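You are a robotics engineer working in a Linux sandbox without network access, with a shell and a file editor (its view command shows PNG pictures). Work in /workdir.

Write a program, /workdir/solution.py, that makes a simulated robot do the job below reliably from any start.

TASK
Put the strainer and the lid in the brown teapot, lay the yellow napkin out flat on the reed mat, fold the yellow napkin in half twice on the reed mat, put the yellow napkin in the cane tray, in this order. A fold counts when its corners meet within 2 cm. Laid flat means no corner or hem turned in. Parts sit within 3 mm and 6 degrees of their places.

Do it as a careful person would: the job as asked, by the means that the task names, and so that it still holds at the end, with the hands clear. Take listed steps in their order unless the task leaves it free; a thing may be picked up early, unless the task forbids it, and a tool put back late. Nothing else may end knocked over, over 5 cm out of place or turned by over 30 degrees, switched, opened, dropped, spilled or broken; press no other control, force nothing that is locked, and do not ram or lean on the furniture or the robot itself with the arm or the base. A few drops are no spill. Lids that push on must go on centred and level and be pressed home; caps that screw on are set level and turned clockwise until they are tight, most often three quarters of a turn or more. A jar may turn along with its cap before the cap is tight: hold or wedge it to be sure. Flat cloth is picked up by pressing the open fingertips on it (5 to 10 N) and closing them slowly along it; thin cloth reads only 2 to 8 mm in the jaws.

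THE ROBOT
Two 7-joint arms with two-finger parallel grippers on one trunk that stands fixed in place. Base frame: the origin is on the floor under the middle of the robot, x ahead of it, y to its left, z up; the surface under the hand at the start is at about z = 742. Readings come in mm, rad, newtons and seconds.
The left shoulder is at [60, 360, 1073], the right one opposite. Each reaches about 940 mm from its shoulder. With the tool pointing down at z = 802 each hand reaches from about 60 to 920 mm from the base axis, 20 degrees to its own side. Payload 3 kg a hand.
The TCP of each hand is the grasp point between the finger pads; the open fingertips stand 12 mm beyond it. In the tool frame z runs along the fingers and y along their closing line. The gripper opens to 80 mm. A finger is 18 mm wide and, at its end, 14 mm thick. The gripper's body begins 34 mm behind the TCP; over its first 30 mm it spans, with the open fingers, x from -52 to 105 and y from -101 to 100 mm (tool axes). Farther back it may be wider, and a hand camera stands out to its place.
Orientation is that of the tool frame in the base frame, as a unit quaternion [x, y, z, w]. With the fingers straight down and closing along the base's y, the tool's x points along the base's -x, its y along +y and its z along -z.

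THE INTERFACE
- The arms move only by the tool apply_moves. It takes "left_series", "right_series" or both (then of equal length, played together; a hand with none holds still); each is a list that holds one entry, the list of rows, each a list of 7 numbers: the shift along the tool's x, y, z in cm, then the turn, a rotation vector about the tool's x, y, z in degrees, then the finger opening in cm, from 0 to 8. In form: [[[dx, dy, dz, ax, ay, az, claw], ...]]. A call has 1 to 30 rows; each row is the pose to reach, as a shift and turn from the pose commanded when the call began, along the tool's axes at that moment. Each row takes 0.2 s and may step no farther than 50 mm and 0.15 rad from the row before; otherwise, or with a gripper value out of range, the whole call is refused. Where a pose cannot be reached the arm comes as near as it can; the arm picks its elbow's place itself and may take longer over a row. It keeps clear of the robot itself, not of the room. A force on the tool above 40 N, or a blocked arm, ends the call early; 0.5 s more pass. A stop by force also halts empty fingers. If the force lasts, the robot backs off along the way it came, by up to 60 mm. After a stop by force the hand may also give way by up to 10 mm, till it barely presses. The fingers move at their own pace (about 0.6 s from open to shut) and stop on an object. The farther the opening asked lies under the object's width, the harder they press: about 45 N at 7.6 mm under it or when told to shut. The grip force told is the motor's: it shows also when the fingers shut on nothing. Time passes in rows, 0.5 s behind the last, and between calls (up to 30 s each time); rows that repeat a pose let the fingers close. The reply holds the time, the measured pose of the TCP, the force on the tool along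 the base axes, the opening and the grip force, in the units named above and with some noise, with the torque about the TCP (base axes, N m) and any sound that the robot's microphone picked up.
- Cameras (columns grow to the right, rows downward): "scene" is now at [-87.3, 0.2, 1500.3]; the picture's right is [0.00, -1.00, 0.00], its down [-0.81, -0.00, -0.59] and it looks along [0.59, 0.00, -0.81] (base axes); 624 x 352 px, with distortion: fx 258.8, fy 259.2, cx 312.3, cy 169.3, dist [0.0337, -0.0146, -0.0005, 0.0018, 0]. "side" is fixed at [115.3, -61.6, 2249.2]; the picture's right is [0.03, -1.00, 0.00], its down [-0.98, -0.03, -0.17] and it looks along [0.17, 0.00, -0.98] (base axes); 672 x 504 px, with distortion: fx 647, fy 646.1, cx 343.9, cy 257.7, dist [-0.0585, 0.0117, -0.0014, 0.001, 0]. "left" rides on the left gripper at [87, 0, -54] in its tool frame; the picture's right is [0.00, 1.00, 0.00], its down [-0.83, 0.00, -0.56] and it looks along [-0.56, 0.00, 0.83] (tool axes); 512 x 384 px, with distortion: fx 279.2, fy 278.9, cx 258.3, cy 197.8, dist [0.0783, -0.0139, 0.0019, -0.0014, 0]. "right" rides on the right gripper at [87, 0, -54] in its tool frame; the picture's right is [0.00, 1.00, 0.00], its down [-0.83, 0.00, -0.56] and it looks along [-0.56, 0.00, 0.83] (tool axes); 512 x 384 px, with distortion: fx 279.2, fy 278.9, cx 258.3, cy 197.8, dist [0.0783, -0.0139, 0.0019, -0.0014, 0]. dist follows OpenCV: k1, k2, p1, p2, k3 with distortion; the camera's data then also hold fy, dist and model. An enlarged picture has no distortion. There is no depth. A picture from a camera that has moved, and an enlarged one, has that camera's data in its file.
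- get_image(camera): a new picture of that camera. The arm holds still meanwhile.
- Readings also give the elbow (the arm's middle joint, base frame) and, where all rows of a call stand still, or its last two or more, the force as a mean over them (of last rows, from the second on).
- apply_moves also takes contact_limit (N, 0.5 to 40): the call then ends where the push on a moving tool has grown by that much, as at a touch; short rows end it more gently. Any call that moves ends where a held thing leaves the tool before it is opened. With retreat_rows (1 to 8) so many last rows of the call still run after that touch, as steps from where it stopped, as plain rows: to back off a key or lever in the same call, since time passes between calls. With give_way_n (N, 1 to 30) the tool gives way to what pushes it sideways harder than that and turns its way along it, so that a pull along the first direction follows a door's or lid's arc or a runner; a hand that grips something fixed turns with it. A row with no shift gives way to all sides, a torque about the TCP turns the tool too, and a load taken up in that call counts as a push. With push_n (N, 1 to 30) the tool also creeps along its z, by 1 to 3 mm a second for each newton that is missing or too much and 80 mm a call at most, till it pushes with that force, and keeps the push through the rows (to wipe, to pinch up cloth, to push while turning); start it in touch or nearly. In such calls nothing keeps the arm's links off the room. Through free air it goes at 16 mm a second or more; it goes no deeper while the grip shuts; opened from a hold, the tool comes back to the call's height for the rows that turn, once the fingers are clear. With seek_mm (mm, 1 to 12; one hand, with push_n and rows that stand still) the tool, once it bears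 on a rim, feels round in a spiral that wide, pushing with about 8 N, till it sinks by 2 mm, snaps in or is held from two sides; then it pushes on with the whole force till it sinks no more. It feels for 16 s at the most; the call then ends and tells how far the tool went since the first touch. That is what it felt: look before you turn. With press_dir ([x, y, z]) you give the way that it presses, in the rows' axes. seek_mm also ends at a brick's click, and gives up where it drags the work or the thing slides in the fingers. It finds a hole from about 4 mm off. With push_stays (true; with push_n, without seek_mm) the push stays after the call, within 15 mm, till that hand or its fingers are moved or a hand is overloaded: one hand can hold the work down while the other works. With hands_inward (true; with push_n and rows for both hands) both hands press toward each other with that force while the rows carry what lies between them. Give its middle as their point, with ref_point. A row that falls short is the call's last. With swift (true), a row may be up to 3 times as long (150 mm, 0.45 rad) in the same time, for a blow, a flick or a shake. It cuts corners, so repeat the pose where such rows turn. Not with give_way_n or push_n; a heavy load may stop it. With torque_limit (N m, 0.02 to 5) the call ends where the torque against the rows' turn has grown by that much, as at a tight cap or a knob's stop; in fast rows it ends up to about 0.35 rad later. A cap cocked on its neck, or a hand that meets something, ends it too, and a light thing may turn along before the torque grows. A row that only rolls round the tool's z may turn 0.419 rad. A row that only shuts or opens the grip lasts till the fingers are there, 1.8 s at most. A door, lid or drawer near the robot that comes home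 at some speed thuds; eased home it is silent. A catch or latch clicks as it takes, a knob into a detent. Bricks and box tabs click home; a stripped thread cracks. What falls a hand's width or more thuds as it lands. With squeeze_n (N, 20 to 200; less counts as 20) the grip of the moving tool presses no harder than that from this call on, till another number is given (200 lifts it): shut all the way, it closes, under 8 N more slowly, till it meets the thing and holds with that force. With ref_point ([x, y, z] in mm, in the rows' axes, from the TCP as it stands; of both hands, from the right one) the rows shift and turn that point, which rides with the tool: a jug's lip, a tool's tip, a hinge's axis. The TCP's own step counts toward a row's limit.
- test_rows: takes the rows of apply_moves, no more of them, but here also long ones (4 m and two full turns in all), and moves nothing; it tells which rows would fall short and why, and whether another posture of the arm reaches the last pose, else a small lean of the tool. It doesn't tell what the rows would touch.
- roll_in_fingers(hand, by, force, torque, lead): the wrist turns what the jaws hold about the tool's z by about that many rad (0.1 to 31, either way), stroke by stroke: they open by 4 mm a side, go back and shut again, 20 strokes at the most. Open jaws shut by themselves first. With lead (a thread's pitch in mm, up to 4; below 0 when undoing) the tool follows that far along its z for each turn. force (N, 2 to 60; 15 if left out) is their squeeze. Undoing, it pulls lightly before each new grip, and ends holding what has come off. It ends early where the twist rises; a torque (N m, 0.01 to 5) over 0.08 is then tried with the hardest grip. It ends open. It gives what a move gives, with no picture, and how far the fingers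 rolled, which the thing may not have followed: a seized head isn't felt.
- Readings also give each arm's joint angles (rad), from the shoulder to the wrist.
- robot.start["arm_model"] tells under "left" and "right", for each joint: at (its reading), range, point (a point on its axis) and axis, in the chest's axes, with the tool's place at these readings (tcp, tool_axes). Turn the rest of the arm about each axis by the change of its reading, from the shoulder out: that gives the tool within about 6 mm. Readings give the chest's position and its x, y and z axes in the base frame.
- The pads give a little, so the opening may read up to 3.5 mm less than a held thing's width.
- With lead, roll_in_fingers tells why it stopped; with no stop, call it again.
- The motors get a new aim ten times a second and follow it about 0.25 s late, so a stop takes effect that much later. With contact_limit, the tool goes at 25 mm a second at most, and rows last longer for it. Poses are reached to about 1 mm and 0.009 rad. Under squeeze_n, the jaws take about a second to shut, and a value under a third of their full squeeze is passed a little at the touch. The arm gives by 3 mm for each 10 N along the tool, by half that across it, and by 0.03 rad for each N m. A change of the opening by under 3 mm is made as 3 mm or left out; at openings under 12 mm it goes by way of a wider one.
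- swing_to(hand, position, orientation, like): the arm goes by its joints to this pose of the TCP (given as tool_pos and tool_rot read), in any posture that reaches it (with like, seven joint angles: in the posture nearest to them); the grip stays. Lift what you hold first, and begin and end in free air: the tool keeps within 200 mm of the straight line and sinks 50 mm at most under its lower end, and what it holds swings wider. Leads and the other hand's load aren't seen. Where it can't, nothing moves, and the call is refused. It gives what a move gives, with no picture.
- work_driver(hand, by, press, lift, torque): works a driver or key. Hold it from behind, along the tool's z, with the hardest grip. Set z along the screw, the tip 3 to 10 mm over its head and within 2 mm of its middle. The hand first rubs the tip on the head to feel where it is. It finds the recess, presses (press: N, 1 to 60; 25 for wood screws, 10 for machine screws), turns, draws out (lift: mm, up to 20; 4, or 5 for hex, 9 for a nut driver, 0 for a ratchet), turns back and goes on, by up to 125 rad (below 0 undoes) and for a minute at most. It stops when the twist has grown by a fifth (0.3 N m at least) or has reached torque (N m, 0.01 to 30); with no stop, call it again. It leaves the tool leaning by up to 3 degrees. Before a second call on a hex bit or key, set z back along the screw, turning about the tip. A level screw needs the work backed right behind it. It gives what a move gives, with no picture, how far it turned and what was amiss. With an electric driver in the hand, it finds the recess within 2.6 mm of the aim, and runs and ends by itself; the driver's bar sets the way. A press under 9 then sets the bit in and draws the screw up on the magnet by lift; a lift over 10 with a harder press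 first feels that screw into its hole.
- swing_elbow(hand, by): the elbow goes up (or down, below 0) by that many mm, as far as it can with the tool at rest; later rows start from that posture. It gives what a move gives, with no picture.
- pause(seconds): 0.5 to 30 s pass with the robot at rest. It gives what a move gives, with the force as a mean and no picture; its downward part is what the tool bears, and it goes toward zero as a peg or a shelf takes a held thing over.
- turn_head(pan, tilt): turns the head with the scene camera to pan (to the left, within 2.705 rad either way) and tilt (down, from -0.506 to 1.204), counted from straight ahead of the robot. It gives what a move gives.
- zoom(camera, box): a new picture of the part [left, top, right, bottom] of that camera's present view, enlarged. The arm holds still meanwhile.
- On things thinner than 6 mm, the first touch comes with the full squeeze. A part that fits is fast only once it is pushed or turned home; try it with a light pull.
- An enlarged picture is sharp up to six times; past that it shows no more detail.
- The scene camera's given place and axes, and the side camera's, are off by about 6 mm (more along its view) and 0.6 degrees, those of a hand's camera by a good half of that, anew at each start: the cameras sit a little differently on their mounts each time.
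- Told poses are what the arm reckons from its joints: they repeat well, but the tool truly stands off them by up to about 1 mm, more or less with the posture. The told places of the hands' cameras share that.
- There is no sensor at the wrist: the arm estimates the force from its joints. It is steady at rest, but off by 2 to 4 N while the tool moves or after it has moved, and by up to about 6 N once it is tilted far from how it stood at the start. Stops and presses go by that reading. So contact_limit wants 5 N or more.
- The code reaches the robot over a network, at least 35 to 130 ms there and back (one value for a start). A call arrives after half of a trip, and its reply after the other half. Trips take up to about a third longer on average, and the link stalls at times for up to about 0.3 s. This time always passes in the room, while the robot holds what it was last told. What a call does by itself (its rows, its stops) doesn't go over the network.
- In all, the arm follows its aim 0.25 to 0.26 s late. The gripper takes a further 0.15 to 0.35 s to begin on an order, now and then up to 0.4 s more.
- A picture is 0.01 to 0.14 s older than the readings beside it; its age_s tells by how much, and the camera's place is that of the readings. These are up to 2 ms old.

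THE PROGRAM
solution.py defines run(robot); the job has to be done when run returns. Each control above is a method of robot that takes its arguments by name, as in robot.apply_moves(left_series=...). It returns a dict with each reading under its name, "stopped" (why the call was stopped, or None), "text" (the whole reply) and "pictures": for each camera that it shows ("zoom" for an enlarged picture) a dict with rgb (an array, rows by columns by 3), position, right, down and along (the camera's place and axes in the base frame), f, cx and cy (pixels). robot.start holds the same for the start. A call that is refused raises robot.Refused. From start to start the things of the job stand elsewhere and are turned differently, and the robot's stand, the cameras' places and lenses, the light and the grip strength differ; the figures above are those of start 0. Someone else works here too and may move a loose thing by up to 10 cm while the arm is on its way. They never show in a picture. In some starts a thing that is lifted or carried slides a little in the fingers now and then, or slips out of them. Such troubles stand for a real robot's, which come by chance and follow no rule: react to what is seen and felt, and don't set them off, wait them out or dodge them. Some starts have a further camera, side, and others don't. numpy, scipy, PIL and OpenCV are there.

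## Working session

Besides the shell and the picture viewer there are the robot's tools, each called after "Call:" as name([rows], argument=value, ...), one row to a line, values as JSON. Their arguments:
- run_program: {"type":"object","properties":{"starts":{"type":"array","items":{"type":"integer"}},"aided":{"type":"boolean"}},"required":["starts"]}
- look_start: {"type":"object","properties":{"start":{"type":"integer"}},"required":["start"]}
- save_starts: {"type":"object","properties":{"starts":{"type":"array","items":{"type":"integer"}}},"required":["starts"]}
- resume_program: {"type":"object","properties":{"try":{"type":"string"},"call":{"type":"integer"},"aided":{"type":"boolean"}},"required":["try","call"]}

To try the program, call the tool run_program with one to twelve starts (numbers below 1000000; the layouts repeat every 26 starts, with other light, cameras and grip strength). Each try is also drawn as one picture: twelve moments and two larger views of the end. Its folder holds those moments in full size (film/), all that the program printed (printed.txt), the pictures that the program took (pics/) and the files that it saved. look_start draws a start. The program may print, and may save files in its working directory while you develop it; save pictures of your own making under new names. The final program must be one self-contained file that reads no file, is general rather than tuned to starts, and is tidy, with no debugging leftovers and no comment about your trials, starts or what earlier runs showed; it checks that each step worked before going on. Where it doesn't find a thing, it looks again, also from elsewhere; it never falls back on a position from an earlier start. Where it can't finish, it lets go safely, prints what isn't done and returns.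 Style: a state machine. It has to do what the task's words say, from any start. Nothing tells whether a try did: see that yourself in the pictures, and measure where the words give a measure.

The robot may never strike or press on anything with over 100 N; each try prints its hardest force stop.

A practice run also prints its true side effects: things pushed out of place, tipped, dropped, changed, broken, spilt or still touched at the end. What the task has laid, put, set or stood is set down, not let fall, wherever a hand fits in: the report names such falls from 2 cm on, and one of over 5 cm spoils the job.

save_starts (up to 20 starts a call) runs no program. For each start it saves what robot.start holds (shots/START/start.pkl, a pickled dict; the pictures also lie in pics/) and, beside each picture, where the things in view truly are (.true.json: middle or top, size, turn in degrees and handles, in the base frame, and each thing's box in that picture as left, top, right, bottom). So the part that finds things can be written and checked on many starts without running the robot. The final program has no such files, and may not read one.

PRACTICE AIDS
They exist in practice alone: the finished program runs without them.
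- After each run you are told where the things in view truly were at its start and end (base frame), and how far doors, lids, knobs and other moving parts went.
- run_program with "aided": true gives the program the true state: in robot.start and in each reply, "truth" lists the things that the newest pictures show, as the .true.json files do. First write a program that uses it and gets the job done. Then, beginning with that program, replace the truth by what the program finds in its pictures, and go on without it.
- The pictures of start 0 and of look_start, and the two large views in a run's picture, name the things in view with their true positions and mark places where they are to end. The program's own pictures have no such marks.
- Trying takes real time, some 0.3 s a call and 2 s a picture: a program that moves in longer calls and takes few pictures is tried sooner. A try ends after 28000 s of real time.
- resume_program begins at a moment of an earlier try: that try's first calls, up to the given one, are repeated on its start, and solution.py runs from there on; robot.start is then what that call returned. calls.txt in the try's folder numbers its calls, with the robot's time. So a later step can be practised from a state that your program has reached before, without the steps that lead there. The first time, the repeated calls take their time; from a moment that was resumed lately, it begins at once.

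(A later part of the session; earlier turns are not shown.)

View /tmp/m.png

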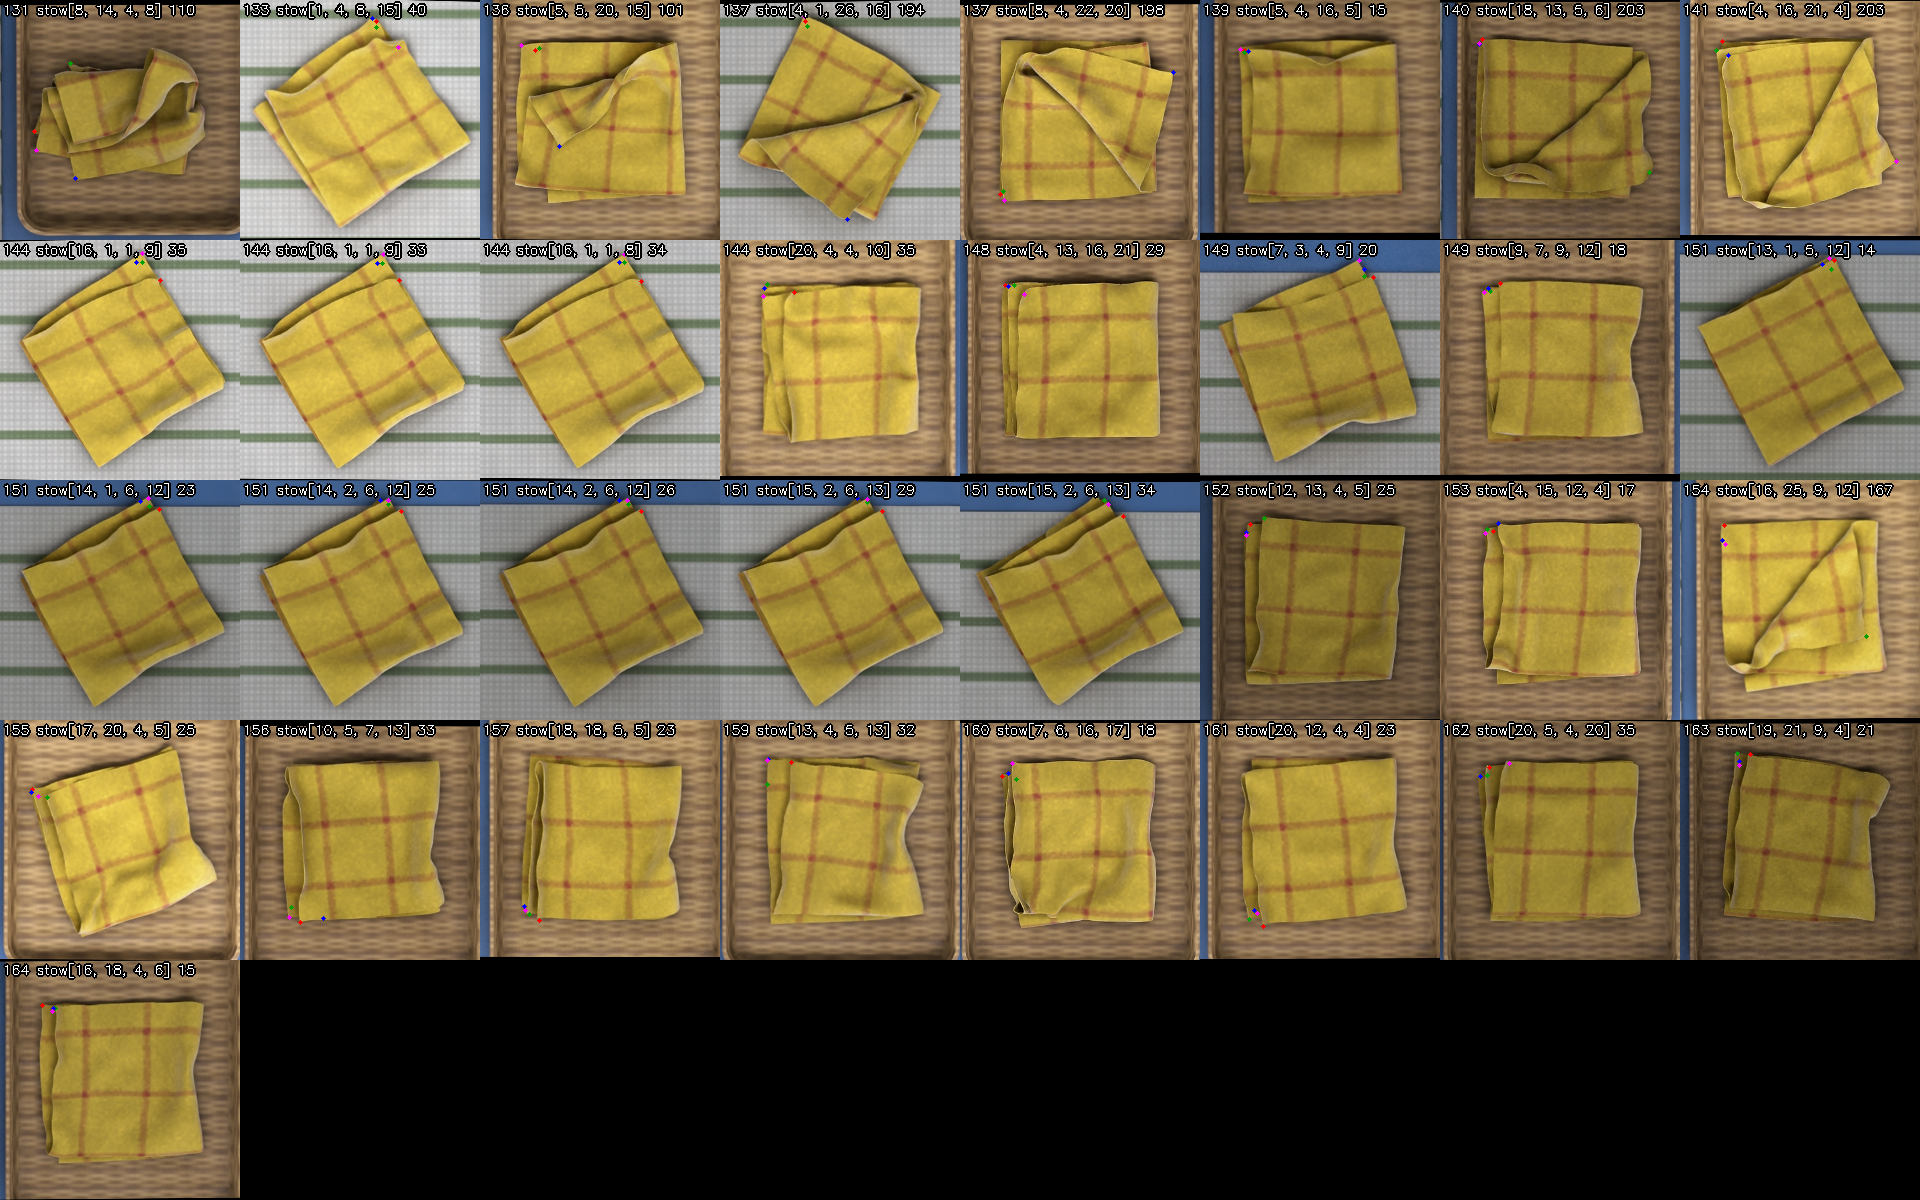

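```bash
cd /workdir; cat tools/layers.py; python3 tools/layers.py '067_*' ; python3 tools/layers.py '054_*' | head -40; grep -h "^PAST" runs/067_start153/solution.py runs/054_start137/solution.py; cat dev/x_lab3.py
```

```text
import sys,glob,re,json,numpy as np
def i(v): return '('+','.join(f'{x:.0f}' for x in v)+')'
for run in sys.argv[1].split(','):
  for f in sorted(glob.glob(f'/workdir/runs/{run}*/log.txt')):
    st={}; kind=None
    for l in open(f):
        if 'STATE fold_' in l: kind=l.split()[-1]; st={} if kind=='fold_again' else st
        if ' QUAD ' in l: Q=np.array(json.loads(l.split('QUAD')[1]))
        if ' STAGE ' in l:
            m=re.search(r'STAGE (\S+) (.*)',l); S={k:np.array(v) for k,v in json.loads(m[2]).items()}
            if kind=='fold_once':
                if m[1]=='start': near=np.argsort(S['C'][:,0])[:2]
                continue
            st[m[1]]=S
            if m[1]!='stowed' or 'open' not in st: continue
            d=Q[1:3].mean(0)-Q[[0,3]].mean(0); d/=np.linalg.norm(d); C0=st['start']['C']; o=np.argsort(C0[:,:2]@d); src,dst=o[:2],o[2:]
            s=np.array([-d[1],d[0]]); s*=np.sign(s@(C0[:,:2].mean(0)-Q.mean(0)))
            order=[*sorted(dst,key=lambda k:k in near),*sorted(src,key=lambda k:k not in near)]
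            out=[f.split('start')[1].split('/')[0]]
            for k in('done','scooped','stowed'):
                C=st[k]['C'][order]; dd,ss=d,s
                if k=='stowed': dd=np.array([0,1.]); ss=np.array([np.sign(C[:,0].mean()-S['R'][0]),0])
                R=C-C[0]; out+=['|',k[:4],'v',i(R[1:,:2]@dd),'u',i(R[1:,:2]@ss),'z',i(R[1:,2])] if k!='arc7' else ['z',i(C[2:,2]-st[k]['R'][2])]
            print(*out,'base moved',i([(st['scooped']['C'][order[0]]-st['done']['C'][order[0]])[:2]@d]),'jaw',st['scooped']['o'][1],S['o'][1],'head',round(np.degrees(np.arctan2(d[1],d[0]))))
153 | done v (-5,15,10) u (2,1,-2) z (0,4,8) | scoo v (-3,16,9) u (1,1,-0) z (0,5,8) | stow v (-7,-3,-13) u (2,2,8) z (0,11,8) base moved (9) jaw 5.0 23.8 head 34
154 | done v (2,8,-115) u (-3,11,-106) z (1,5,10) | scoo v (3,9,-85) u (-4,9,-104) z (0,-3,45) | stow v (-3,-3,-134) u (-4,13,-90) z (3,7,16) base moved (11) jaw 8.7 23.8 head 32
155 | done v (2,6,-6) u (-1,5,-7) z (0,11,15) | scoo v (2,7,-8) u (-3,2,-8) z (0,12,15) | stow v (-7,-4,-18) u (-4,1,-7) z (1,13,16) base moved (18) jaw 3.1 24.1 head 34
156 | done v (-29,1,-10) u (12,7,11) z (3,7,3) | scoo v (-31,1,-8) u (8,7,10) z (4,8,5) | stow v (-31,0,-10) u (11,9,14) z (2,8,5) base moved (7) jaw 4.1 23.8 head -34
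157 | done v (2,5,1) u (-6,-0,-1) z (0,10,13) | scoo v (3,5,1) u (-5,1,1) z (1,12,14) | stow v (1,-6,-15) u (-4,2,7) z (0,13,13) base moved (6) jaw 2.7 23.8 head -33
159 | done v (-2,-1,-107) u (24,22,-69) z (0,9,3) | scoo v (-3,-2,-99) u (23,21,-80) z (0,9,25) | stow v (-2,-2,-24) u (24,21,19) z (1,9,9) base moved (8) jaw 4.0 24.0 head 34
160 | done v (-7,11,9) u (-5,-1,7) z (0,8,10) | scoo v (-6,8,4) u (-5,-3,7) z (1,11,12) | stow v (-13,-7,-11) u (-3,1,10) z (-1,9,10) base moved (13) jaw 2.8 23.8 head 34
161 | done v (4,9,6) u (-4,2,3) z (0,8,14) | scoo v (4,8,-1) u (-4,2,4) z (0,9,15) | stow v (3,6,-8) u (-3,4,9) z (0,8,16) base moved (13) jaw 8.0 24.3 head -34
162 | done v (-3,9,-7) u (1,10,12) z (0,13,15) | scoo v (-3,8,-11) u (1,9,9) z (0,13,15) | stow v (-7,-11,-29) u (1,6,10) z (1,16,16) base moved (13) jaw 4.5 24.1 head 34
163 | done v (7,10,-3) u (-0,7,8) z (2,12,13) | scoo v (8,10,-0) u (0,7,8) z (2,13,13) | stow v (-1,-1,-13) u (3,8,7) z (5,17,15) base moved (9) jaw 2.9 24.0 head 33
164 | done v (2,10,-3) u (-3,5,1) z (1,12,13) | scoo v (2,10,-2) u (-3,4,-0) z (2,12,14) | stow v (1,9,-4) u (-3,1,-2) z (2,12,14) base moved (12) jaw 3.5 24.6 head 33
131 | done v (-4,8,2) u (4,5,6) z (0,10,4) | scoo v (-4,6,-1) u (4,6,8) z (0,12,3) | stow v (35,33,-3) u (64,82,110) z (-6,-6,-10) base moved (12) jaw 6.5 23.4 head -38
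133 | done v (-5,12,-25) u (-3,-3,4) z (3,4,14) | scoo v (-6,2,-37) u (-4,-3,1) z (3,7,14) | stow v (0,4,-21) u (-7,0,-30) z (3,7,14) base moved (3) jaw 43.5 43.5 head 34
133 | done v (-5,12,-25) u (-3,-3,4) z (3,4,14) | scoo v (-4,2,-37) u (-4,-3,1) z (3,8,14) | stow v (1,4,-21) u (-6,0,-30) z (3,8,14) base moved (3) jaw 44.1 44.1 head 34
136 | done v (2,11,-87) u (-2,-2,-127) z (0,11,5) | scoo v (4,13,-76) u (-2,-1,-130) z (-1,9,18) | stow v (4,15,-21) u (-2,1,-93) z (0,10,15) base moved (14) jaw 2.4 24.1 head 34
137 | done v (2,2,-141) u (2,5,-128) z (3,13,25) | scoo v (2,2,-135) u (4,5,-132) z (3,14,24) | stow v (2,3,-36) u (4,4,-185) z (3,14,24) base moved (8) jaw 43.6 43.6 head -33
137 | done v (2,2,-141) u (2,5,-128) z (3,13,25) | scoo v (3,1,-91) u (3,6,-129) z (3,15,67) | stow v (2,-4,-159) u (3,6,-112) z (4,16,18) base moved (10) jaw 4.3 24.4 head -33
139 | done v (-2,4,-94) u (-0,3,-113) z (0,1,7) | scoo v (-2,4,-83) u (1,4,-120) z (0,1,18) | stow v (0,4,-6) u (1,2,-1) z (1,1,12) base moved (8) jaw 7.6 24.3 head 33
140 | done v (-3,-2,-145) u (-1,2,-129) z (1,10,8) | scoo v (-3,-2,-156) u (1,3,-102) z (1,10,32) | stow v (-1,-6,-162) u (0,2,-122) z (1,13,8) base moved (28) jaw 6.3 24.1 head 33
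141 | done v (7,-2,-143) u (-9,-17,-142) z (10,17,1) | scoo v (5,-4,-145) u (-10,-17,-112) z (10,17,29) | stow v (3,-9,-167) u (-10,-16,-115) z (12,17,0) base moved (22) jaw 2.6 23.7 head 34
144 | done v (3,7,-29) u (-5,4,-2) z (0,7,15) | scoo v (3,5,-28) u (-4,3,1) z (0,8,15) | stow v (5,0,-16) u (0,6,-23) z (0,8,15) base moved (1) jaw 44.5 44.5 head 33
144 | done v (3,7,-29) u (-5,4,-2) z (0,7,15) | scoo v (3,5,-27) u (-4,3,1) z (0,8,15) | stow v (5,0,-15) u (0,6,-22) z (0,8,15) base moved (2) jaw 44.3 44.3 head 33
144 | done v (3,7,-29) u (-5,4,-2) z (0,7,15) | scoo v (3,4,-27) u (-4,3,0) z (0,7,15) | stow v (5,0,-15) u (0,5,-23) z (0,7,15) base moved (4) jaw 43.6 43.6 head 33
144 | done v (3,7,-29) u (-5,4,-2) z (0,7,15) | scoo v (3,3,-29) u (-5,-6,-7) z (0,6,16) | stow v (3,3,-27) u (-4,-12,-10) z (0,6,16) base moved (17) jaw 2.5 23.6 head 33
148 | done v (-3,7,-7) u (1,-5,-10) z (7,9,16) | scoo v (-4,7,-11) u (0,-6,-13) z (7,9,16) | stow v (-10,-5,-21) u (-1,-3,-11) z (9,12,17) base moved (12) jaw 2.8 23.8 head 33
149 | done v (6,17,10) u (3,4,5) z (1,5,5) | scoo v (5,14,-6) u (3,3,5) z (1,6,4) | stow v (0,5,-8) u (6,13,-2) z (1,6,4) base moved (13) jaw 43.8 43.8 head 34
149 | done v (6,17,10) u (3,4,5) z (1,5,5) | scoo v (5,10,-9) u (3,2,5) z (2,6,4) | stow v (2,5,-10) u (3,-2,7) z (2,5,2) base moved (23) jaw 4.6 24.4 head 34
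151 | done v (8,8,5) u (-5,3,6) z (3,11,12) | scoo v (8,7,3) u (-5,2,5) z (4,11,12) | stow v (9,2,-3) u (4,7,5) z (4,11,12) base moved (0) jaw 44.2 44.2 head 33
151 | done v (8,8,5) u (-5,3,6) z (3,11,12) | scoo v (8,4,-11) u (-5,1,4) z (5,11,13) | stow v (9,1,-9) u (4,4,-7) z (5,11,13) base moved (16) jaw 44.6 44.6 head 33
151 | done v (8,8,5) u (-5,3,6) z (3,11,12) | scoo v (7,1,-15) u (-5,1,5) z (4,10,12) | stow v (8,0,-12) u (3,1,-10) z (4,10,12) base moved (17) jaw 43.6 43.6 head 33
151 | done v (8,8,5) u (-5,3,6) z (3,11,12) | scoo v (7,1,-15) u (-6,-0,5) z (4,10,12) | stow v (9,1,-12) u (3,1,-10) z (4,10,12) base moved (16) jaw 43.6 43.6 head 33
151 | done v (8,8,5) u (-5,3,6) z (3,11,12) | scoo v (7,-1,-19) u (-6,-1,5) z (4,11,13) | stow v (9,0,-14) u (3,-1,-13) z (4,11,13) base moved (19) jaw 43.9 43.9 head 33
151 | done v (8,8,5) u (-5,3,6) z (3,11,12) | scoo v (7,-7,-25) u (-5,-1,4) z (4,11,13) | stow v (8,-3,-17) u (3,-7,-19) z (4,11,13) base moved (29) jaw 43.6 43.6 head 33
152 | done v (1,1,1) u (-3,9,11) z (0,5,6) | scoo v (-0,-0,-10) u (-4,8,12) z (0,6,5) | stow v (0,-5,-19) u (-3,6,12) z (1,8,9) base moved (18) jaw 3.2 23.8 head 33

def variant():
    p='/workdir/dev/queue.txt'; q=open(p).read().split(); open(p,'w').write(' '.join(q[1:])); log('VARIANT',q[0]); return q[0]
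def snap(j,tag,hands=HANDS):
    for h in hands:
        r=j.arms.call('get_image',camera=h); cv2.imwrite(f's{NCALL[0]:03d}_{tag}_{h}.png',r['pictures'][h]['rgb'][:,:,::-1])
def zs(j,tag,h,w=110):
    r=j.arms.call('zoom',camera=h,box=[256-w,max(384-int(1.5*w),0),256+w,384]); cv2.imwrite(f's{NCALL[0]:03d}_{tag}_{h}.png',r['pictures']['zoom']['rgb'][:,:,::-1])
def film(j,tag):
    if 'head' not in HOOK:
        j.arms.call('turn_head',pan=-0.45,tilt=0.85); HOOK['head']=View(j.arms.call('get_image',camera='scene')['pictures']['scene'])
    p=j.arms.pose('right')[0]; u=HOOK['head'].pixels([p[0],p[1]+40,790]); w=44
    r=j.arms.call('zoom',camera='scene',box=[int(u[0]-w),int(u[1]-.75*w),int(u[0]+w),int(u[1]+.75*w)]); cv2.imwrite(f's{NCALL[0]:03d}_{tag}.png',r['pictures']['zoom']['rgb'][:,:,::-1])
def own(tag,d):
    C=C4(); D=np.linalg.norm(C[:,None]-C,axis=-1).max(); s=across(d); b=C[C[:,2].argmin()] if not HOOK.get('ref') else C[HOOK['ref']]
    log('OWN',tag,*[np.array([(c-b)[:2]@d,(c-b)[:2]@s,c[2]-742]).round().astype(int) for c in C],f'3D {D:.0f}',JOB[0].arms.opening('right'))

_stage=stage
def stage(tag):
    _stage(tag); j=JOB[0]; own(tag,along(yaw_of(j.arms.pose('right')[1])-90))
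def packet(j): j.napkin=j.see_napkin(); own('seen',-j.creases[1])
def creep(j,T=25):
    a=j.arms; C=C4(); c=C[:,:2].mean(0); m=j.see_napkin().middle; spot=c+unit(m-c)*16; S=lambda z,st:j.stop('right',spot,tool(0),z,0,st)
    a.travel({'right':S(120,45),'left':j.eyes.parked('left',m)}); a.move({'right':[S(30,30),S(0,4)]},rest=2); own('pressed',along(-90)); a.call('pause',seconds=T); a.move({'right':[S(40,10)]},rest=3); own('after',along(-90))
def spin(j,by,shift=(0,0)):
    a=j.arms; m=j.napkin.middle; y0=-by/2+30; S=lambda k,z,st:j.stop('right',m+k*np.array(shift),tool(y0+k*by),z,80,st)
    a.travel({'right':S(0,120,45),'left':j.eyes.parked('left',m)}); a.move({'right':[S(0,30,40),S(0,10,12),S(0,1,3)]+[S(k,1,10) for k in np.linspace(0,1,20)]+[S(1,40,12)]})
    j.creases=[along(heading(c)+by) for c in j.creases]; j.napkin_at=m+shift; packet(j)
def put(**k): globals().update(k)
def sty(**k): put(STYLES=(*STYLES[:2],STYLES[2]._replace(**k)))
def go(j): log(j.stow().__name__); snap(j,'end',['right'])
def flip(j,bite=40,creep=.2,hang=118,tail=((175,116,20),(135,105,15),(100,80,15),(60,45,15),(20,20,15),(0,8,8)),aside=0,lay=True):
    a=j.arms; t=j.table; H=HANDS[1:]; sty(bite=float(bite))
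    middle,*sides=j.napkin.box(); asd,f=(min((sign*unit(side) for side in sides for sign in(1,-1)),key=c.dot) for c in j.creases); side=np.sign(asd@across(f))
    near=Edge(Pair(j.napkin.nearest(middle-74*f+aside*asd),heading(f)+90,0.,0.),-f); L=along(t.tray_yaw); d=-across(L)
    far=Edge(Pair(t.tray+(side*aside-52)*L+78*d,t.tray_yaw,0.,0.),d)
    a.travel({'right':j.approach_edge(near)[1]['right'],'left':j.eyes.parked('left',middle)}); a.move(j.joined(j.approach_edge(near)[1:],H)); w=bite+8
    a.move(j.joined(j.edge_stops(near,1.5,[(bite+creep*(w-c),c,-5,3) for c in(w,*np.linspace(w,0,12),0)]),H),lead=True); b=bite+creep*w
    j.lift(j.joined(j.edge_stops(near,1.5,[(b,0,5,3),(b+5,0,24,8)]),H),rest=1); own('lift',f)
    a.move(j.joined(j.edge_stops(near,0,[(b+15,0,55,15),(b+40,0,90,15),(b+75,0,hang,15),(b+90,0,hang+8,15)]),H),rest=1); own('hang',f); film(j,'hang')
    end=far.pair.middle-bite*d
    a.move(j.joined([j.pair_stop(far.pair._replace(middle=end-210*d),hang+4,step=20)],H),rest=1); own('turned',d); film(j,'turned')
    for k,(back,above,step) in enumerate(tail):
        a.move(j.joined([j.pair_stop(far.pair._replace(middle=end-back*d),above,step=step)],H)); own(f'tow{k}',d); k in(1,2,3) and film(j,f'tow{k}')
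    if lay: j.lay_edge(far,H)
    else: a.move(j.joined(j.laying_stops(far)[0][:6],H),lead=True)
    a.move({'right':[To(a.raised('right',SAFE_HEIGHT+30),step=25)]}); own('away',d); snap(j,'away',H)
def run(robot):
    j=revive(Spy(robot),'/workdir/runs/059_start137/memo_end.pkl'); a=j.arms; HOOK['ref']=1; STATE[0]='stow'; j.creases=[along(237),along(147)]; j.misses=0
    d=pickle.load(open(sorted(__import__('glob').glob('/workdir/runs/059_start137/v*napkin.pkl'))[0],'rb')); v=View.__new__(View); v.__dict__.update(d['view']); v.rgb=v.rgb.astype(np.float32)
    j.napkin=j.table.napkin_in(v,d['c'],280); own('start',along(-33))
    exec(variant())
```

```bash
cd /workdir; grep -h VARIANT runs/05[5-9]*/log.txt runs/06[0-68-9]*/log.txt runs/07*/log.txt | cut -c1-220; cat dev/x_lab2.py | head -120
```

```text
[1 258s 665] VARIANT 3.5,3,x
[1 258s 6] VARIANT 1.3,6,28
[1 258s 2] VARIANT 0.7,3,28
[1 258s 1] VARIANT 1.3,6,40
[1 297s 120] VARIANT release='pin'
[1 297s 2] VARIANT side2=1,release='pin'
[1 297s 2] VARIANT bite=30,firm=3,release='free'
[1 297s 2] VARIANT tow=45,release='free',tail=((150,42,20),(100,42,18),(50,40,15),(20,25,15),(0,9,8))
[1 297s 2] VARIANT tow=40,release='free',tail=((135,34,20),(100,12,14),(60,10,15),(30,10,15),(0,9,15))
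[1 297s 3] VARIANT side2=1,tow=45,release='free',tail=((150,42,20),(100,42,18),(50,40,15),(20,25,15),(0,9,8))
[1 297s 2] VARIANT release='x',pics=False,strokes=((15,40,1),(-15,40,1),(-15,40,-2))
[1 297s 2] VARIANT release='x',tow=140,tail=((165,140,20),(118,137,12),(115,115,10),(95,95,10),(70,76,12),(42,54,15),(15,28,15),(0,9,8))
[1 297s 2] VARIANT release='x',aside=45,tow=70
[1 297s 2] VARIANT release='x',aside=25,tow=70
[1 297s 2] VARIANT release='x',more=14,tow=165,tail=((165,165,20),(100,165,12),(100,135,10),(92,115,10),(78,92,12),(58,66,15),(36,42,15),(15,22,15),(0,9,8))
[1 297s 2] VARIANT release='x',press=((22,2,8,-3),)
[1 297s 2] VARIANT aside=45
[1 297s 1] VARIANT stow2(j,release='x',pics=False,strokes=((8,45,-1),(-25,45,-1)))
[1 297s 2] VARIANT stow3(j,sdip=-2.5,bite=50)
[1 297s 2] VARIANT log(j.stow().__name__);snap(j,'end',['right']);log(j.check_stowed());creep(j)
[1 297s 2] VARIANT put(ASIDE=60.,SKEW=22.);sty(bite=43.);go(j);creep(j)
[1 297s 2] VARIANT flip(j)

def variant():
    p='/workdir/dev/queue.txt'; q=open(p).read().split(); open(p,'w').write(' '.join(q[1:])); log('VARIANT',q[0]); return q[0]
def snap(j,tag,hands=HANDS):
    for h in hands:
        r=j.arms.call('get_image',camera=h); cv2.imwrite(f's{NCALL[0]:03d}_{tag}_{h}.png',r['pictures'][h]['rgb'][:,:,::-1])
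def zs(j,tag,h,w=110):
    r=j.arms.call('zoom',camera=h,box=[256-w,max(384-int(1.5*w),0),256+w,384]); cv2.imwrite(f's{NCALL[0]:03d}_{tag}_{h}.png',r['pictures']['zoom']['rgb'][:,:,::-1])
def feel(j,h,spot,tag,yaw=0,claw=0.,dip=0):
    a=j.arms; R=turn(at(along(yaw),0),dip)@tool(yaw); P=lambda z,s=20:To(at(spot,MAT_Z+fingertip_drop(R,claw)+z),R,claw,s)
    a.move({h:[P(40,45),P(10)]},rest=2); out=[f'F0 {a.force(h)[2]:.1f} dz {a.pose(h)[0][2]-P(10).position[2]:.1f}']
    for z in(3,1,-1,-3,-5):
        a.move({h:[P(z,4)]},rest=2); out.append(f'{z}:({a.pose(h)[0][2]-P(0).position[2]:.1f},{a.force(h)[2]:.0f}N)')
    a.move({h:[P(40)]}); log('FEEL',tag,*out)
def tips(tag,j,h,d):
    M=np.array([[*d,0],[*across(d),0],[0,0,1]]); p=j.arms.pose(h)[0]; C=C4(); C=C[np.linalg.norm(C-p,axis=1)<90]
    log('TIPS',tag,'z',round(p[2]-742-12,1),'F',j.arms.force(h),'o',j.arms.opening(h),*[(M@(c-p)).round().astype(int) for c in C])
def scoop1(j,h,tip,d,side,dip,firm=3,pin=28,inset=14,tag='t',grow=0,pics=True):
    """one upright hand on the corner tip; d inward along the strip, side inward across it"""
    a=j.arms; yaw=heading(side); wide=pin+8
    def S(c,above,step=3,more=0,dip=dip):
        R=turn(at(across(d),0),-dip)@tool(yaw); return j.stop(h,tip+inset*side+(pin+more-c/2)*d,R,above,c,step)
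    a.travel({h:S(wide,130,45),other(h):j.eyes.parked(other(h),tip)})
    a.move({h:[S(wide,30,40),S(wide,8,14),S(wide,-firm)]},rest=1); tips('down',j,h,d); pics and zs(j,tag+'a',h)
    cs=np.linspace(wide,0,12)
    a.move({h:[S(c,-firm,dip=dip+grow*(1-c/wide)) for c in (wide,*cs[:7])]},lead=True,rest=1); tips('half',j,h,d); pics and zs(j,tag+'b',h)
    a.move({h:[S(c,-firm,dip=dip+grow*(1-c/wide)) for c in (*cs[6:],0)]},lead=True,rest=1); tips('shut',j,h,d); pics and zs(j,tag+'c',h)
    j.lift({h:[S(0,5),S(0,22,8,8)]},rest=1); tips('lift',j,h,d); zs(j,tag+'d',h,200)
    return S
def scoop2(j,h,tip,d,side,dip,firm=3,pin=28,inset=14,tag='t',tries=3):
    a=j.arms; yaw=heading(side); wide=pin+8
    def S(c,above,step=3,more=0):
        R=turn(at(across(d),0),-dip)@tool(yaw); return j.stop(h,tip+inset*side+(pin+more-c/2)*d,R,above,c,step)
    a.travel({h:S(wide,130,45),other(h):j.eyes.parked(other(h),tip)})
    a.move({h:[S(wide,30,40),S(wide,8,14),S(wide,-firm)]}); tips('down',j,h,d)
    for k in range(tries):
        if k:
            a.move({h:[S(0,5,10),S(0,0)]+[S(c,0,6) for c in np.linspace(8,wide,6)]+[S(wide,0),S(wide,-firm)]},lead=True); tips('open',j,h,d); zs(j,tag+f'{k}o',h)
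        a.move({h:[S(c,-firm) for c in (wide,*np.linspace(wide,0,12),0)]},lead=True); tips('shut',j,h,d)
        j.lift({h:[S(0,5),S(0,22,8,8)]},rest=1); tips('lift',j,h,d); zs(j,tag+f'{k}l',h,140)
        C=C4(); C=C[np.linalg.norm(C-a.pose(h)[0],axis=1)<90]
        if C[:,2].min()>755 and a.opening(h)<4.5: break
    a.move({h:[S(0,5,10),S(0,2),S(24,2),S(24,2),S(24,40,12)]})
def film(j,tag):
    if 'head' not in HOOK:
        j.arms.call('turn_head',pan=-0.45,tilt=0.85); HOOK['head']=View(j.arms.call('get_image',camera='scene')['pictures']['scene'])
    p=j.arms.pose('right')[0]; u=HOOK['head'].pixels([p[0],p[1]+40,790]); w=44
    r=j.arms.call('zoom',camera='scene',box=[int(u[0]-w),int(u[1]-.75*w),int(u[0]+w),int(u[1]+.75*w)]); cv2.imwrite(f's{NCALL[0]:03d}_{tag}.png',r['pictures']['zoom']['rgb'][:,:,::-1])
def own(tag,d):
    C=C4(); D=np.linalg.norm(C[:,None]-C,axis=-1).max(); s=across(d); b=C[C[:,2].argmin()] if not HOOK.get('ref') else C[HOOK['ref']]
    log('OWN',tag,*[np.array([(c-b)[:2]@d,(c-b)[:2]@s,c[2]-742]).round().astype(int) for c in C],f'3D {D:.0f}',JOB[0].arms.opening('right'))
def stow2(j,bite=40,dip=1.5,firm=5,tow=90,release='pin',side2=0,pics=True,tail=None,strokes=(),aside=0,more=0,press=()):
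    arms=a=j.arms; table=j.table; hand='right'
    middle,*sides=j.napkin.box(); side=max(sides,key=lambda s:abs(unit(s)@j.crease_side)); v=unit(side)*np.sign(side@j.crease_side)
    u=across(v)*np.sign(across(v)@(C4()[:,:2].mean(0)-middle)); outward=-u if side2 else v
    direction=along(table.tray_yaw-90); edge=j.napkin.nearest(middle+outward*74+(side2-1 if side2 else 0)*v+aside*u)
    end=table.tray-50*along(table.tray_yaw)+(NAPKIN/4-bite+8+more)*direction; swing=wrap(heading(direction)-heading(outward)); end=end+aside*turn(UP,swing)[:2,:2]@u
    yaw=min((heading(outward)+90,heading(outward)-90),key=lambda y:max(abs(arms.roll(hand,edge,y)),abs(arms.roll(hand,end,y+swing))))
    D=lambda:-turn(UP,yaw_of(a.pose(hand)[1])-yaw)[:2,:2]@v
    for k,(off,start,inside,above) in enumerate(press):
        y2=min((heading(v),heading(v)+180),key=lambda y:abs(arms.roll(hand,edge,y))); S=lambda ins,z,c,st:j.stop(hand,edge+off*u-ins*v,tool(y2),z,c,st)
        if not k: a.travel({hand:S(start,135,4,45),other(hand):j.eyes.parked(other(hand),edge)}); own('before',-v); snap(j,'before',[hand])
        a.move({hand:[S(start,30,4,40),S(start,18,4,12),S(inside,2,4,4),S(inside,above,4,3)]},rest=1); own('pressed',-v)
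        a.move({hand:[S(inside,above,c,9) for c in np.linspace(4,80,12)]},lead=True,rest=1); own('swept',-v)
        a.move({hand:[S(inside,30,80,12),S(inside,135,80,40)]}); own('up',-v); snap(j,'pressed',[hand])
    R,wide=turn(at(across(outward),0),dip)@tool(yaw),bite+9
    way=[j.stop(hand,edge-(bite-c/2+.1*(wide-c))*outward,R,above,c,step) for c,above,step in((wide,135,45),(wide,28,45),(wide,8,12),*((c,-firm,3) for c in(wide,*np.linspace(wide,0,12),0)),(0,28,10))]
    a.travel({hand:way[0],other(hand):j.eyes.parked(other(hand),edge)}); own('start',D())
    a.move({hand:way[1:4]}); a.move({hand:way[4:-1]},lead=True); own('shut',D()); j.lift({hand:way[-1:]},rest=1); own('lift',D()); 0
    knots=np.array([arms.aim[hand][0][:2],edge+10*outward+30*direction,end-280*direction,end-220*direction]); way=[]
    for share in np.linspace(0,1,9)[1:]:
        spot=np.array([1,3,3,1])*share**np.arange(4)*(1-share)**np.arange(3,-1,-1)@knots; point=at(spot,MAT_Z+FINGERTIP+30+(tow-30)*share)
        way.append(To(point,arms.leaned(hand,point,tool(yaw+swing*min(1.4*share,1))),step=20))
    way+=[To(at(end-back*direction,TRAY_Z+FINGERTIP+above),step=step) for back,above,step in tail or((165,tow-3,20),(75,tow-3,18),(42,56,15),(15,28,15),(0,9,8))]
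    for k0,k1 in[(0,8)]+[(k,k+1) for k in range(8,len(way))]:
        a.move({hand:way[k0:k1]}); own(f'tow{k1}',D())
        if pics and k1 in(13,): film(j,f'tow{k1}')
    R=a.aim[hand][1]
    if release=='pin':
        R2=turn(at(across(direction),0),-1.)@R
        a.move({hand:[j.stop(hand,end,R,-2,0,4)]*2}); own('pressed',D())
        a.move({hand:[j.stop(hand,end+c/2*direction,R2,-2,c,5) for c in np.linspace(0,bite+14,10)]},lead=True,rest=1); own('opened',D()); 0
    else:
        a.move({hand:[To(),To(at(end+12*direction,a.aim[hand][0][2]),claw=24.,step=4),To()]}); own('opened',D()); 0
    a.move({hand:[To(a.raised(hand,TRAY_Z+50),step=10),To(a.raised(hand,SAFE_HEIGHT),step=25)]}); own('away',D()); snap(j,'away',[hand])
    for pin,off,above in strokes:
        R=turn(at(across(direction),0),2.5)@tool(yaw+swing); su=across(direction)*np.sign(across(direction)@(C4()[:,:2].mean(0)-end))
        S=lambda c,z,st:j.stop(hand,end+(pin-c/2)*direction+off*su,R,z,c,st)
        a.move({hand:[S(4,50,35),S(4,12,14),S(4,above,3)]}); own('down',D())
        a.move({hand:[S(c,above,9) for c in np.linspace(4,76,14)]},lead=True); own('stroked',D())
        a.move({hand:[S(76,45,12),S(76,100,30)]}); own('up',D()); snap(j,'stroked',[hand])
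def stow3(j,bite=46,dip=1.5,firm=5,tow=70,aside=45,creep=0.,stroke=-1,sdip=0,rel=24,slant=0):
    arms=a=j.arms; table=j.table; hand='right'
    middle,*sides=j.napkin.box(); side=max(sides,key=lambda s:abs(unit(s)@j.crease_side)); v=-unit(side)*np.sign(side@j.crease_side)
    u=across(v)*np.sign(across(v)@(C4()[:,:2].mean(0)-middle)); outward=v
    direction=along(table.tray_yaw-90); edge=j.napkin.nearest(middle+outward*74+aside*u); swing=wrap(heading(direction)-heading(outward))
    end=table.tray-50*along(table.tray_yaw)+(NAPKIN/4-bite)*direction+aside*turn(UP,swing)[:2,:2]@u
    yaw=min((heading(outward)+90,heading(outward)-90),key=lambda y:max(abs(arms.roll(hand,edge,y)),abs(arms.roll(hand,end,y+swing))))
    D=lambda:turn(UP,yaw_of(a.pose(hand)[1])-yaw)[:2,:2]@v
    R,wide=turn(at(across(outward),0),dip)@tool(yaw),bite+9
    way=[j.stop(hand,edge-(bite-c/2+creep*(wide-c))*outward,R,above,c,step) for c,above,step in((wide,135,45),(wide,28,45),(wide,8,12),*((c,-firm,3) for c in(wide,*np.linspace(wide,0,14),0)),(0,28,10))]
    a.travel({hand:way[0],other(hand):j.eyes.parked(other(hand),edge)}); own('start',D())
    a.move({hand:way[1:4]}); a.move({hand:way[4:-1]},lead=True); own('shut',D()); j.lift({hand:way[-1:]},rest=1); own('lift',D()); zs(j,'lift',hand,200)
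    knots=np.array([arms.aim[hand][0][:2],edge+10*outward+30*direction,end-280*direction,end-220*direction]); way=[]
    for share in np.linspace(0,1,9)[1:]:
        spot=np.array([1,3,3,1])*share**np.arange(4)*(1-share)**np.arange(3,-1,-1)@knots; point=at(spot,MAT_Z+FINGERTIP+30+(tow-30)*share)
        way.append(To(point,arms.leaned(hand,point,tool(yaw+swing*min(1.4*share,1))),step=20))
    way+=[To(at(end-back*direction,TRAY_Z+FINGERTIP+above),step=step) for back,above,step in((165,tow-3,20),(75,tow-3,18),(42,50,15),(15,25,15),(0,7,8))]
    for k0,k1 in((0,8),(8,10),(10,13)):
        a.move({hand:way[k0:k1]}); own(f'tow{k1}',D()); film(j,f'tow{k1}')
    R=a.aim[hand][1]; S=lambda pin,c,z,st:j.stop(hand,end+(pin+c/2)*direction,R,z,c,st)
    a.move({hand:[S(0,c,7,5) for c in(0,8,16,rel,rel)]+[S(0,rel,50,14)]},lead=True); own('opened',D()); zs(j,'opened',hand,250)
    if stroke is not None:
        p=bite-68; R=turn(at(across(direction),0),sdip)@R
        a.move({hand:[S(p,4,50,35),S(p,4,12,14),S(p,4,stroke,3)]}); own('down',D())
        a.move({hand:[S(p,c,stroke,9) for c in np.linspace(4,74,14)]+[S(p,74,45,12)]},lead=True); own('stroked',D())
    a.move({hand:[To(a.raised(hand,TRAY_Z+50),step=10),To(a.raised(hand,SAFE_HEIGHT),step=25)]}); own('away',D()); snap(j,'away',[hand])
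```

```bash
cd /workdir; for r in 060 061 062 063 064 065 068 069 070 071; do grep -h "VARIANT\|OWN" runs/${r}_*/log.txt | sed 's/^\[[^]]*\] //' | cut -c1-150; done
```

```text
VARIANT release='pin'
OWN start [5 2 4] [0 0 1] [-8  3  9] [-2  1 14] 3D 14 48.8
OWN shut [5 3 4] [0 0 1] [-7  3  9] [-1  2 14] 3D 14 10.2
OWN lift [6 2 4] [0 0 1] [-10   2   9] [-1  0 14] 3D 17 8.6
OWN tow8 [5 1 4] [0 0 1] [-12   5   9] [-3  0 14] 3D 18 6.3
OWN tow9 [5 2 3] [0 0 1] [-10   4   3] [-2  0 13] 3D 15 6.3
OWN tow10 [ 5  3 13] [0 0 7] [-9  6 26] [ 3  0 27] 3D 22 6.3
OWN tow11 [ 1  2 10] [0 0 4] [-15   4  12] [-7 -1 19] 3D 17 6.3
OWN tow12 [2 1 8] [0 0 4] [-15   4  12] [-7 -2 18] 3D 18 6.3
OWN tow13 [1 1 8] [0 0 4] [-16   4  12] [-8 -1 18] 3D 18 6.3
OWN pressed [1 2 8] [0 0 3] [-15   4  12] [-7 -1 18] 3D 18 6.3
OWN opened [1 2 8] [0 0 3] [-16   3  12] [-8 -1 18] 3D 19 53.8
OWN away [1 2 8] [0 0 4] [-16   4  12] [-8 -1 18] 3D 18 54.1
VARIANT side2=1,release='pin'
OWN start [5 2 4] [0 0 1] [-8  3  9] [-2  1 14] 3D 14 48.8
OWN shut [6 2 4] [0 0 1] [-8  3  8] [-1  0 14] 3D 15 4.0
OWN lift [5 1 3] [0 0 1] [-7  3  5] [-1  0 13] 3D 13 3.6
OWN tow8 [6 1 2] [0 0 1] [-6  5  3] [2 1 9] 3D 13 3.6
OWN tow9 [6 1 2] [0 0 1] [-3  7  1] [ 2  3 10] 3D 11 3.6
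OWN tow10 [ 7 -9  5] [0 0 4] [ 0 -5  7] [ 5 -9 10] 3D 12 3.6
OWN tow11 [  8 -10   6] [0 0 4] [ 0 -7 10] [  5 -11  13] 3D 15 3.6
OWN tow12 [  7 -10   8] [0 0 4] [-1 -8 14] [  2 -12  17] 3D 18 3.6
OWN tow13 [  8 -10   8] [0 0 4] [ -1 -10  15] [  2 -12  18] 3D 19 3.6
OWN pressed [  9 -10   8] [0 0 4] [ 0 -9 15] [  3 -12  18] 3D 19 3.6
OWN opened [  8 -10   8] [0 0 4] [ -1 -11  15] [  2 -13  18] 3D 19 53.5
OWN away [  8 -10   8] [0 0 4] [ -1 -10  15] [  2 -12  18] 3D 19 54.1
VARIANT bite=30,firm=3,release='free'
OWN start [5 2 4] [0 0 1] [-8  3  9] [-2  1 14] 3D 14 39.3
OWN shut [5 2 4] [0 0 1] [-7  3  9] [-1  1 14] 3D 13 2.6
OWN lift [4 3 4] [0 0 1] [-12   3   8] [-1  0 14] 3D 16 2.6
OWN tow8 [5 2 4] [0 0 1] [-24  14   5] [-1  1 14] 3D 31 2.6
OWN tow9 [5 3 4] [0 0 1] [-26  13   1] [-1  1 14] 3D 33 2.6
OWN tow10 [ 1  3 11] [0 0 4] [-36  15   4] [-12   2  20] 3D 40 2.6
OWN tow11 [4 2 8] [0 0 4] [-35  19  12] [-4  0 18] 3D 43 2.6
OWN tow12 [3 2 8] [0 0 4] [-35  21  11] [-4  1 18] 3D 43 2.6
OWN tow13 [4 1 8] [0 0 4] [-35  22  11] [-4  0 17] 3D 44 2.6
OWN opened [4 1 8] [0 0 4] [-34  23  11] [-4  0 18] 3D 44 23.8
OWN away [4 1 8] [0 0 4] [-34  23  11] [-4  0 18] 3D 44 23.8
VARIANT tow=45,release='free',tail=((150,42,20),(100,42,18),(50,40,15),(20,25,15),(0,9,8))
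OWN start [5 2 4] [0 0 1] [-8  3  9] [-2  1 14] 3D 14 48.8
OWN shut [5 1 4] [0 0 1] [-7  3  9] [-1  1 14] 3D 14 10.2
OWN lift [5 2 4] [0 0 1] [-10   3   9] [-3  0 14] 3D 15 8.9
OWN tow8 [5 1 4] [0 0 1] [-11   6   9] [-2  0 14] 3D 17 6.3
OWN tow9 [5 1 4] [0 0 1] [-11   7   9] [-2  1 14] 3D 18 6.3
OWN tow10 [3 1 4] [0 0 1] [-13   6   5] [-5  0 13] 3D 17 6.3
OWN tow11 [-3  2 29] [ 0  0 27] [-5  5 17] [-11   1  26] 3D 13 6.3
OWN tow12 [1 2 8] [0 0 4] [-17   5  12] [-8  0 18] 3D 19 6.3
OWN tow13 [1 2 8] [0 0 4] [-17   6  12] [-8  0 18] 3D 20 6.3
OWN opened [1 1 8] [0 0 4] [-17   5  12] [-8  0 18] 3D 19 24.1
OWN away [1 1 8] [0 0 4] [-17   5  12] [-8  0 18] 3D 19 24.1
VARIANT tow=40,release='free',tail=((135,34,20),(100,12,14),(60,10,15),(30,10,15),(0,9,15))
OWN start [5 2 4] [0 0 1] [-8  3  9] [-2  1 14] 3D 14 48.8
OWN shut [6 2 4] [0 0 1] [-7  3  9] [-1  1 14] 3D 14 10.2
OWN lift [5 2 4] [0 0 1] [-10   2   9] [-3  0 14] 3D 16 8.6
OWN tow8 [6 1 4] [0 0 1] [-11   6   9] [-2  0 14] 3D 18 6.6
OWN tow9 [6 1 4] [0 0 1] [-11   5   9] [-2  0 14] 3D 18 6.6
OWN tow10 [5 1 4] [0 0 1] [-12   4   5] [-3 -1 14] 3D 17 6.6
OWN tow11 [4 4 4] [0 0 1] [-7  7 28] [ 6  1 23] 3D 29 6.6
OWN tow12 [-2  3 24] [ 0  0 22] [-7  6 12] [-7  1 24] 3D 14 6.6
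OWN tow13 [1 3 8] [0 0 4] [-16   5  11] [-7  0 18] 3D 18 6.6
OWN opened [1 3 8] [0 0 4] [-16   6  11] [-7  1 17] 3D 18 24.4
OWN away [1 3 8] [0 0 4] [-16   6  11] [-7  1 17] 3D 18 24.4
VARIANT side2=1,tow=45,release='free',tail=((150,42,20),(100,42,18),(50,40,15),(20,25,15),(0,9,8))
OWN start [5 2 4] [0 0 1] [-8  3  9] [-2  1 14] 3D 14 48.8
OWN shut [5 1 4] [0 0 1] [-9  4  9] [-2  1 14] 3D 15 10.9
OWN lift [5 1 4] [0 0 1] [-6  2  8] [-1  0 14] 3D 13 10.2
OWN tow8 [ 6  0 10] [0 0 1] [ -6 -76   6] [  0 -77  11] 3D 78 10.6
OWN tow9 [ 6  0 10] [0 0 1] [ 12 -81   6] [ 17 -81  11] 3D 83 10.6
OWN tow10 [ 5  1 10] [0 0 1] [ 24 -85   7] [ 29 -84  10] 3D 89 10.6
OWN tow11 [ 6  0 11] [0 0 1] [ 34 -90  31] [ 37 -90  32] 3D 102 10.6
OWN tow12 [7 0 9] [0 0 1] [ 36 -87  19] [ 40 -86  20] 3D 97 10.6
OWN tow13 [7 3 4] [0 0 1] [ 40 -85  14] [ 44 -84  15] 3D 96 10.6
OWN opened [7 3 5] [0 0 1] [ 41 -84  13] [ 45 -83  15] 3D 95 24.4
OWN away [7 3 5] [0 0 1] [ 41 -84  13] [ 45 -83  15] 3D 95 24.4
VARIANT release='x',tow=140,tail=((165,140,20),(118,137,12),(115,115,10),(95,95,10),(70,76,12),(42,54,15),(15,28,15),(0,9,8))
OWN start [5 2 4] [0 0 1] [-8  3  9] [-2  1 14] 3D 14 48.8
OWN shut [5 1 4] [0 0 1] [-7  3  9] [-1  0 14] 3D 14 10.2
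OWN lift [5 2 4] [0 0 1] [-10   3   9] [-2  0 14] 3D 15 8.9
OWN tow8 [17  2  7] [0 0 9] [27 11 30] [30  2 17] 3D 36 6.3
OWN tow9 [16  3 10] [ 0  0 13] [28 12 34] [30  3 19] 3D 37 6.3
OWN tow10 [ 7  3 19] [ 0  0 19] [-2  7 34] [10 -2 27] 3D 18 5.9
OWN tow11 [13  2  1] [0 0 6] [ 5  6 18] [17 -4  9] 3D 19 5.9
OWN tow12 [9 3 1] [0 0 5] [ 4  6 21] [17 -3 12] 3D 21 5.9
OWN tow13 [11  5 11] [ 0  0 11] [-4  7 25] [11 -2 24] 3D 21 5.9
OWN tow14 [ 0  4 14] [0 0 4] [-14   6  12] [-5 -2 19] 3D 17 5.9
OWN tow15 [3 4 8] [0 0 4] [-15   6  13] [-4 -2 18] 3D 19 5.9
OWN tow16 [3 4 8] [0 0 4] [-15   7  12] [-4 -2 18] 3D 19 5.9
OWN opened [3 4 8] [0 0 4] [-15   7  13] [-4 -2 18] 3D 19 24.1
OWN away [3 4 8] [0 0 4] [-15   7  13] [-4 -2 18] 3D 19 24.1
VARIANT release='x',aside=45,tow=70
OWN start [5 2 4] [0 0 1] [-8  3  9] [-2  1 14] 3D 14 48.8
OWN shut [5 2 4] [0 0 1] [-7  3  9] [-1  2 14] 3D 13 10.6
OWN lift [5 1 4] [0 0 1] [-9  4  9] [-2  1 14] 3D 15 4.3
OWN tow8 [5 1 5] [0 0 1] [-11   3   6] [-2  0 14] 3D 16 4.0
OWN tow9 [4 2 5] [0 0 1] [-13   2   7] [-2  0 14] 3D 17 4.0
OWN tow10 [ 4  3 12] [0 0 8] [-14   1  28] [ 3 -2 28] 3D 24 4.0
OWN tow11 [1 2 8] [0 0 4] [-19   0  12] [-8  0 18] 3D 21 4.0
OWN tow12 [2 3 8] [0 0 4] [-19   0  13] [-8  0 18] 3D 22 4.0
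OWN tow13 [2 3 8] [0 0 4] [-19   0  13] [-7  0 18] 3D 22 4.0
OWN opened [2 2 8] [0 0 4] [-16   2  12] [-8  0 18] 3D 18 23.8
OWN away [2 2 8] [0 0 4] [-16   2  12] [-8  0 18] 3D 18 23.8
VARIANT release='x',aside=25,tow=70
OWN start [5 2 4] [0 0 1] [-8  3  9] [-2  1 14] 3D 14 48.8
OWN shut [5 2 4] [0 0 1] [-7  3  8] [-1  2 14] 3D 13 10.6
OWN lift [5 1 4] [0 0 1] [-9  2  9] [-3  0 14] 3D 15 9.6
OWN tow8 [5 2 4] [0 0 1] [-11   3   8] [-3  1 14] 3D 17 5.0
OWN tow9 [4 2 4] [0 0 1] [-12   3   9] [-4  0 14] 3D 17 5.0
OWN tow10 [3 2 4] [0 0 1] [-9  4 21] [ 3  0 19] 3D 22 5.0
OWN tow11 [0 3 8] [0 0 4] [-18   4  12] [-10   0  18] 3D 20 5.0
OWN tow12 [0 2 8] [0 0 4] [-18   4  12] [-11   0  18] 3D 20 5.0
OWN tow13 [0 2 8] [0 0 4] [-18   4  12] [-11   0  18] 3D 20 5.0
OWN opened [1 2 8] [0 0 4] [-17   4  12] [-10   0  18] 3D 19 23.8
OWN away [1 2 8] [0 0 4] [-17   4  12] [-10   0  18] 3D 19 23.8
VARIANT release='x',more=14,tow=165,tail=((165,165,20),(100,165,12),(100,135,10),(92,115,10),(78,92,12),(58,66,15),(36,42,15),(15,22,15),(0,9,8))
OWN start [5 2 4] [0 0 1] [-8  3  9] [-2  1 14] 3D 14 48.8
OWN shut [5 1 4] [0 0 1] [-8  3  9] [-1  0 14] 3D 14 9.9
OWN lift [5 2 4] [0 0 1] [-10   2   9] [-3  0 14] 3D 16 8.9
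OWN tow8 [15  1 33] [ 0  0 35] [24  8 56] [28  0 44] 3D 33 6.3
OWN tow9 [17  1 36] [ 0  0 38] [28  8 58] [30  0 46] 3D 35 6.3
OWN tow10 [17  1 36] [ 0  0 39] [28  8 58] [31  0 45] 3D 35 6.3
OWN tow11 [15  1  6] [0 0 8] [25  9 28] [29  1 16] 3D 33 6.3
OWN tow12 [17  1  4] [0 0 3] [33  7 12] [38 -2  4] 3D 38 5.9
OWN tow13 [20  7  4] [0 0 6] [55 12  4] [44  1  5] 3D 56 5.9
OWN tow14 [26 16  4] [0 0 4] [71 20  4] [58  8  6] 3D 74 5.9
OWN tow15 [29 16  3] [0 0 3] [66 20 11] [53  9 14] 3D 69 5.9
OWN tow16 [33 16  4] [0 0 3] [55 20 13] [43  8 14] 3D 59 5.9
OWN tow17 [35 18  5] [0 0 3] [46 21 14] [52 13 15] 3D 55 5.9
OWN opened [35 18  5] [0 0 3] [47 21 12] [52 13 13] 3D 55 24.1
OWN away [35 18  5] [0 0 3] [47 21 12] [52 13 13] 3D 55 24.1
```

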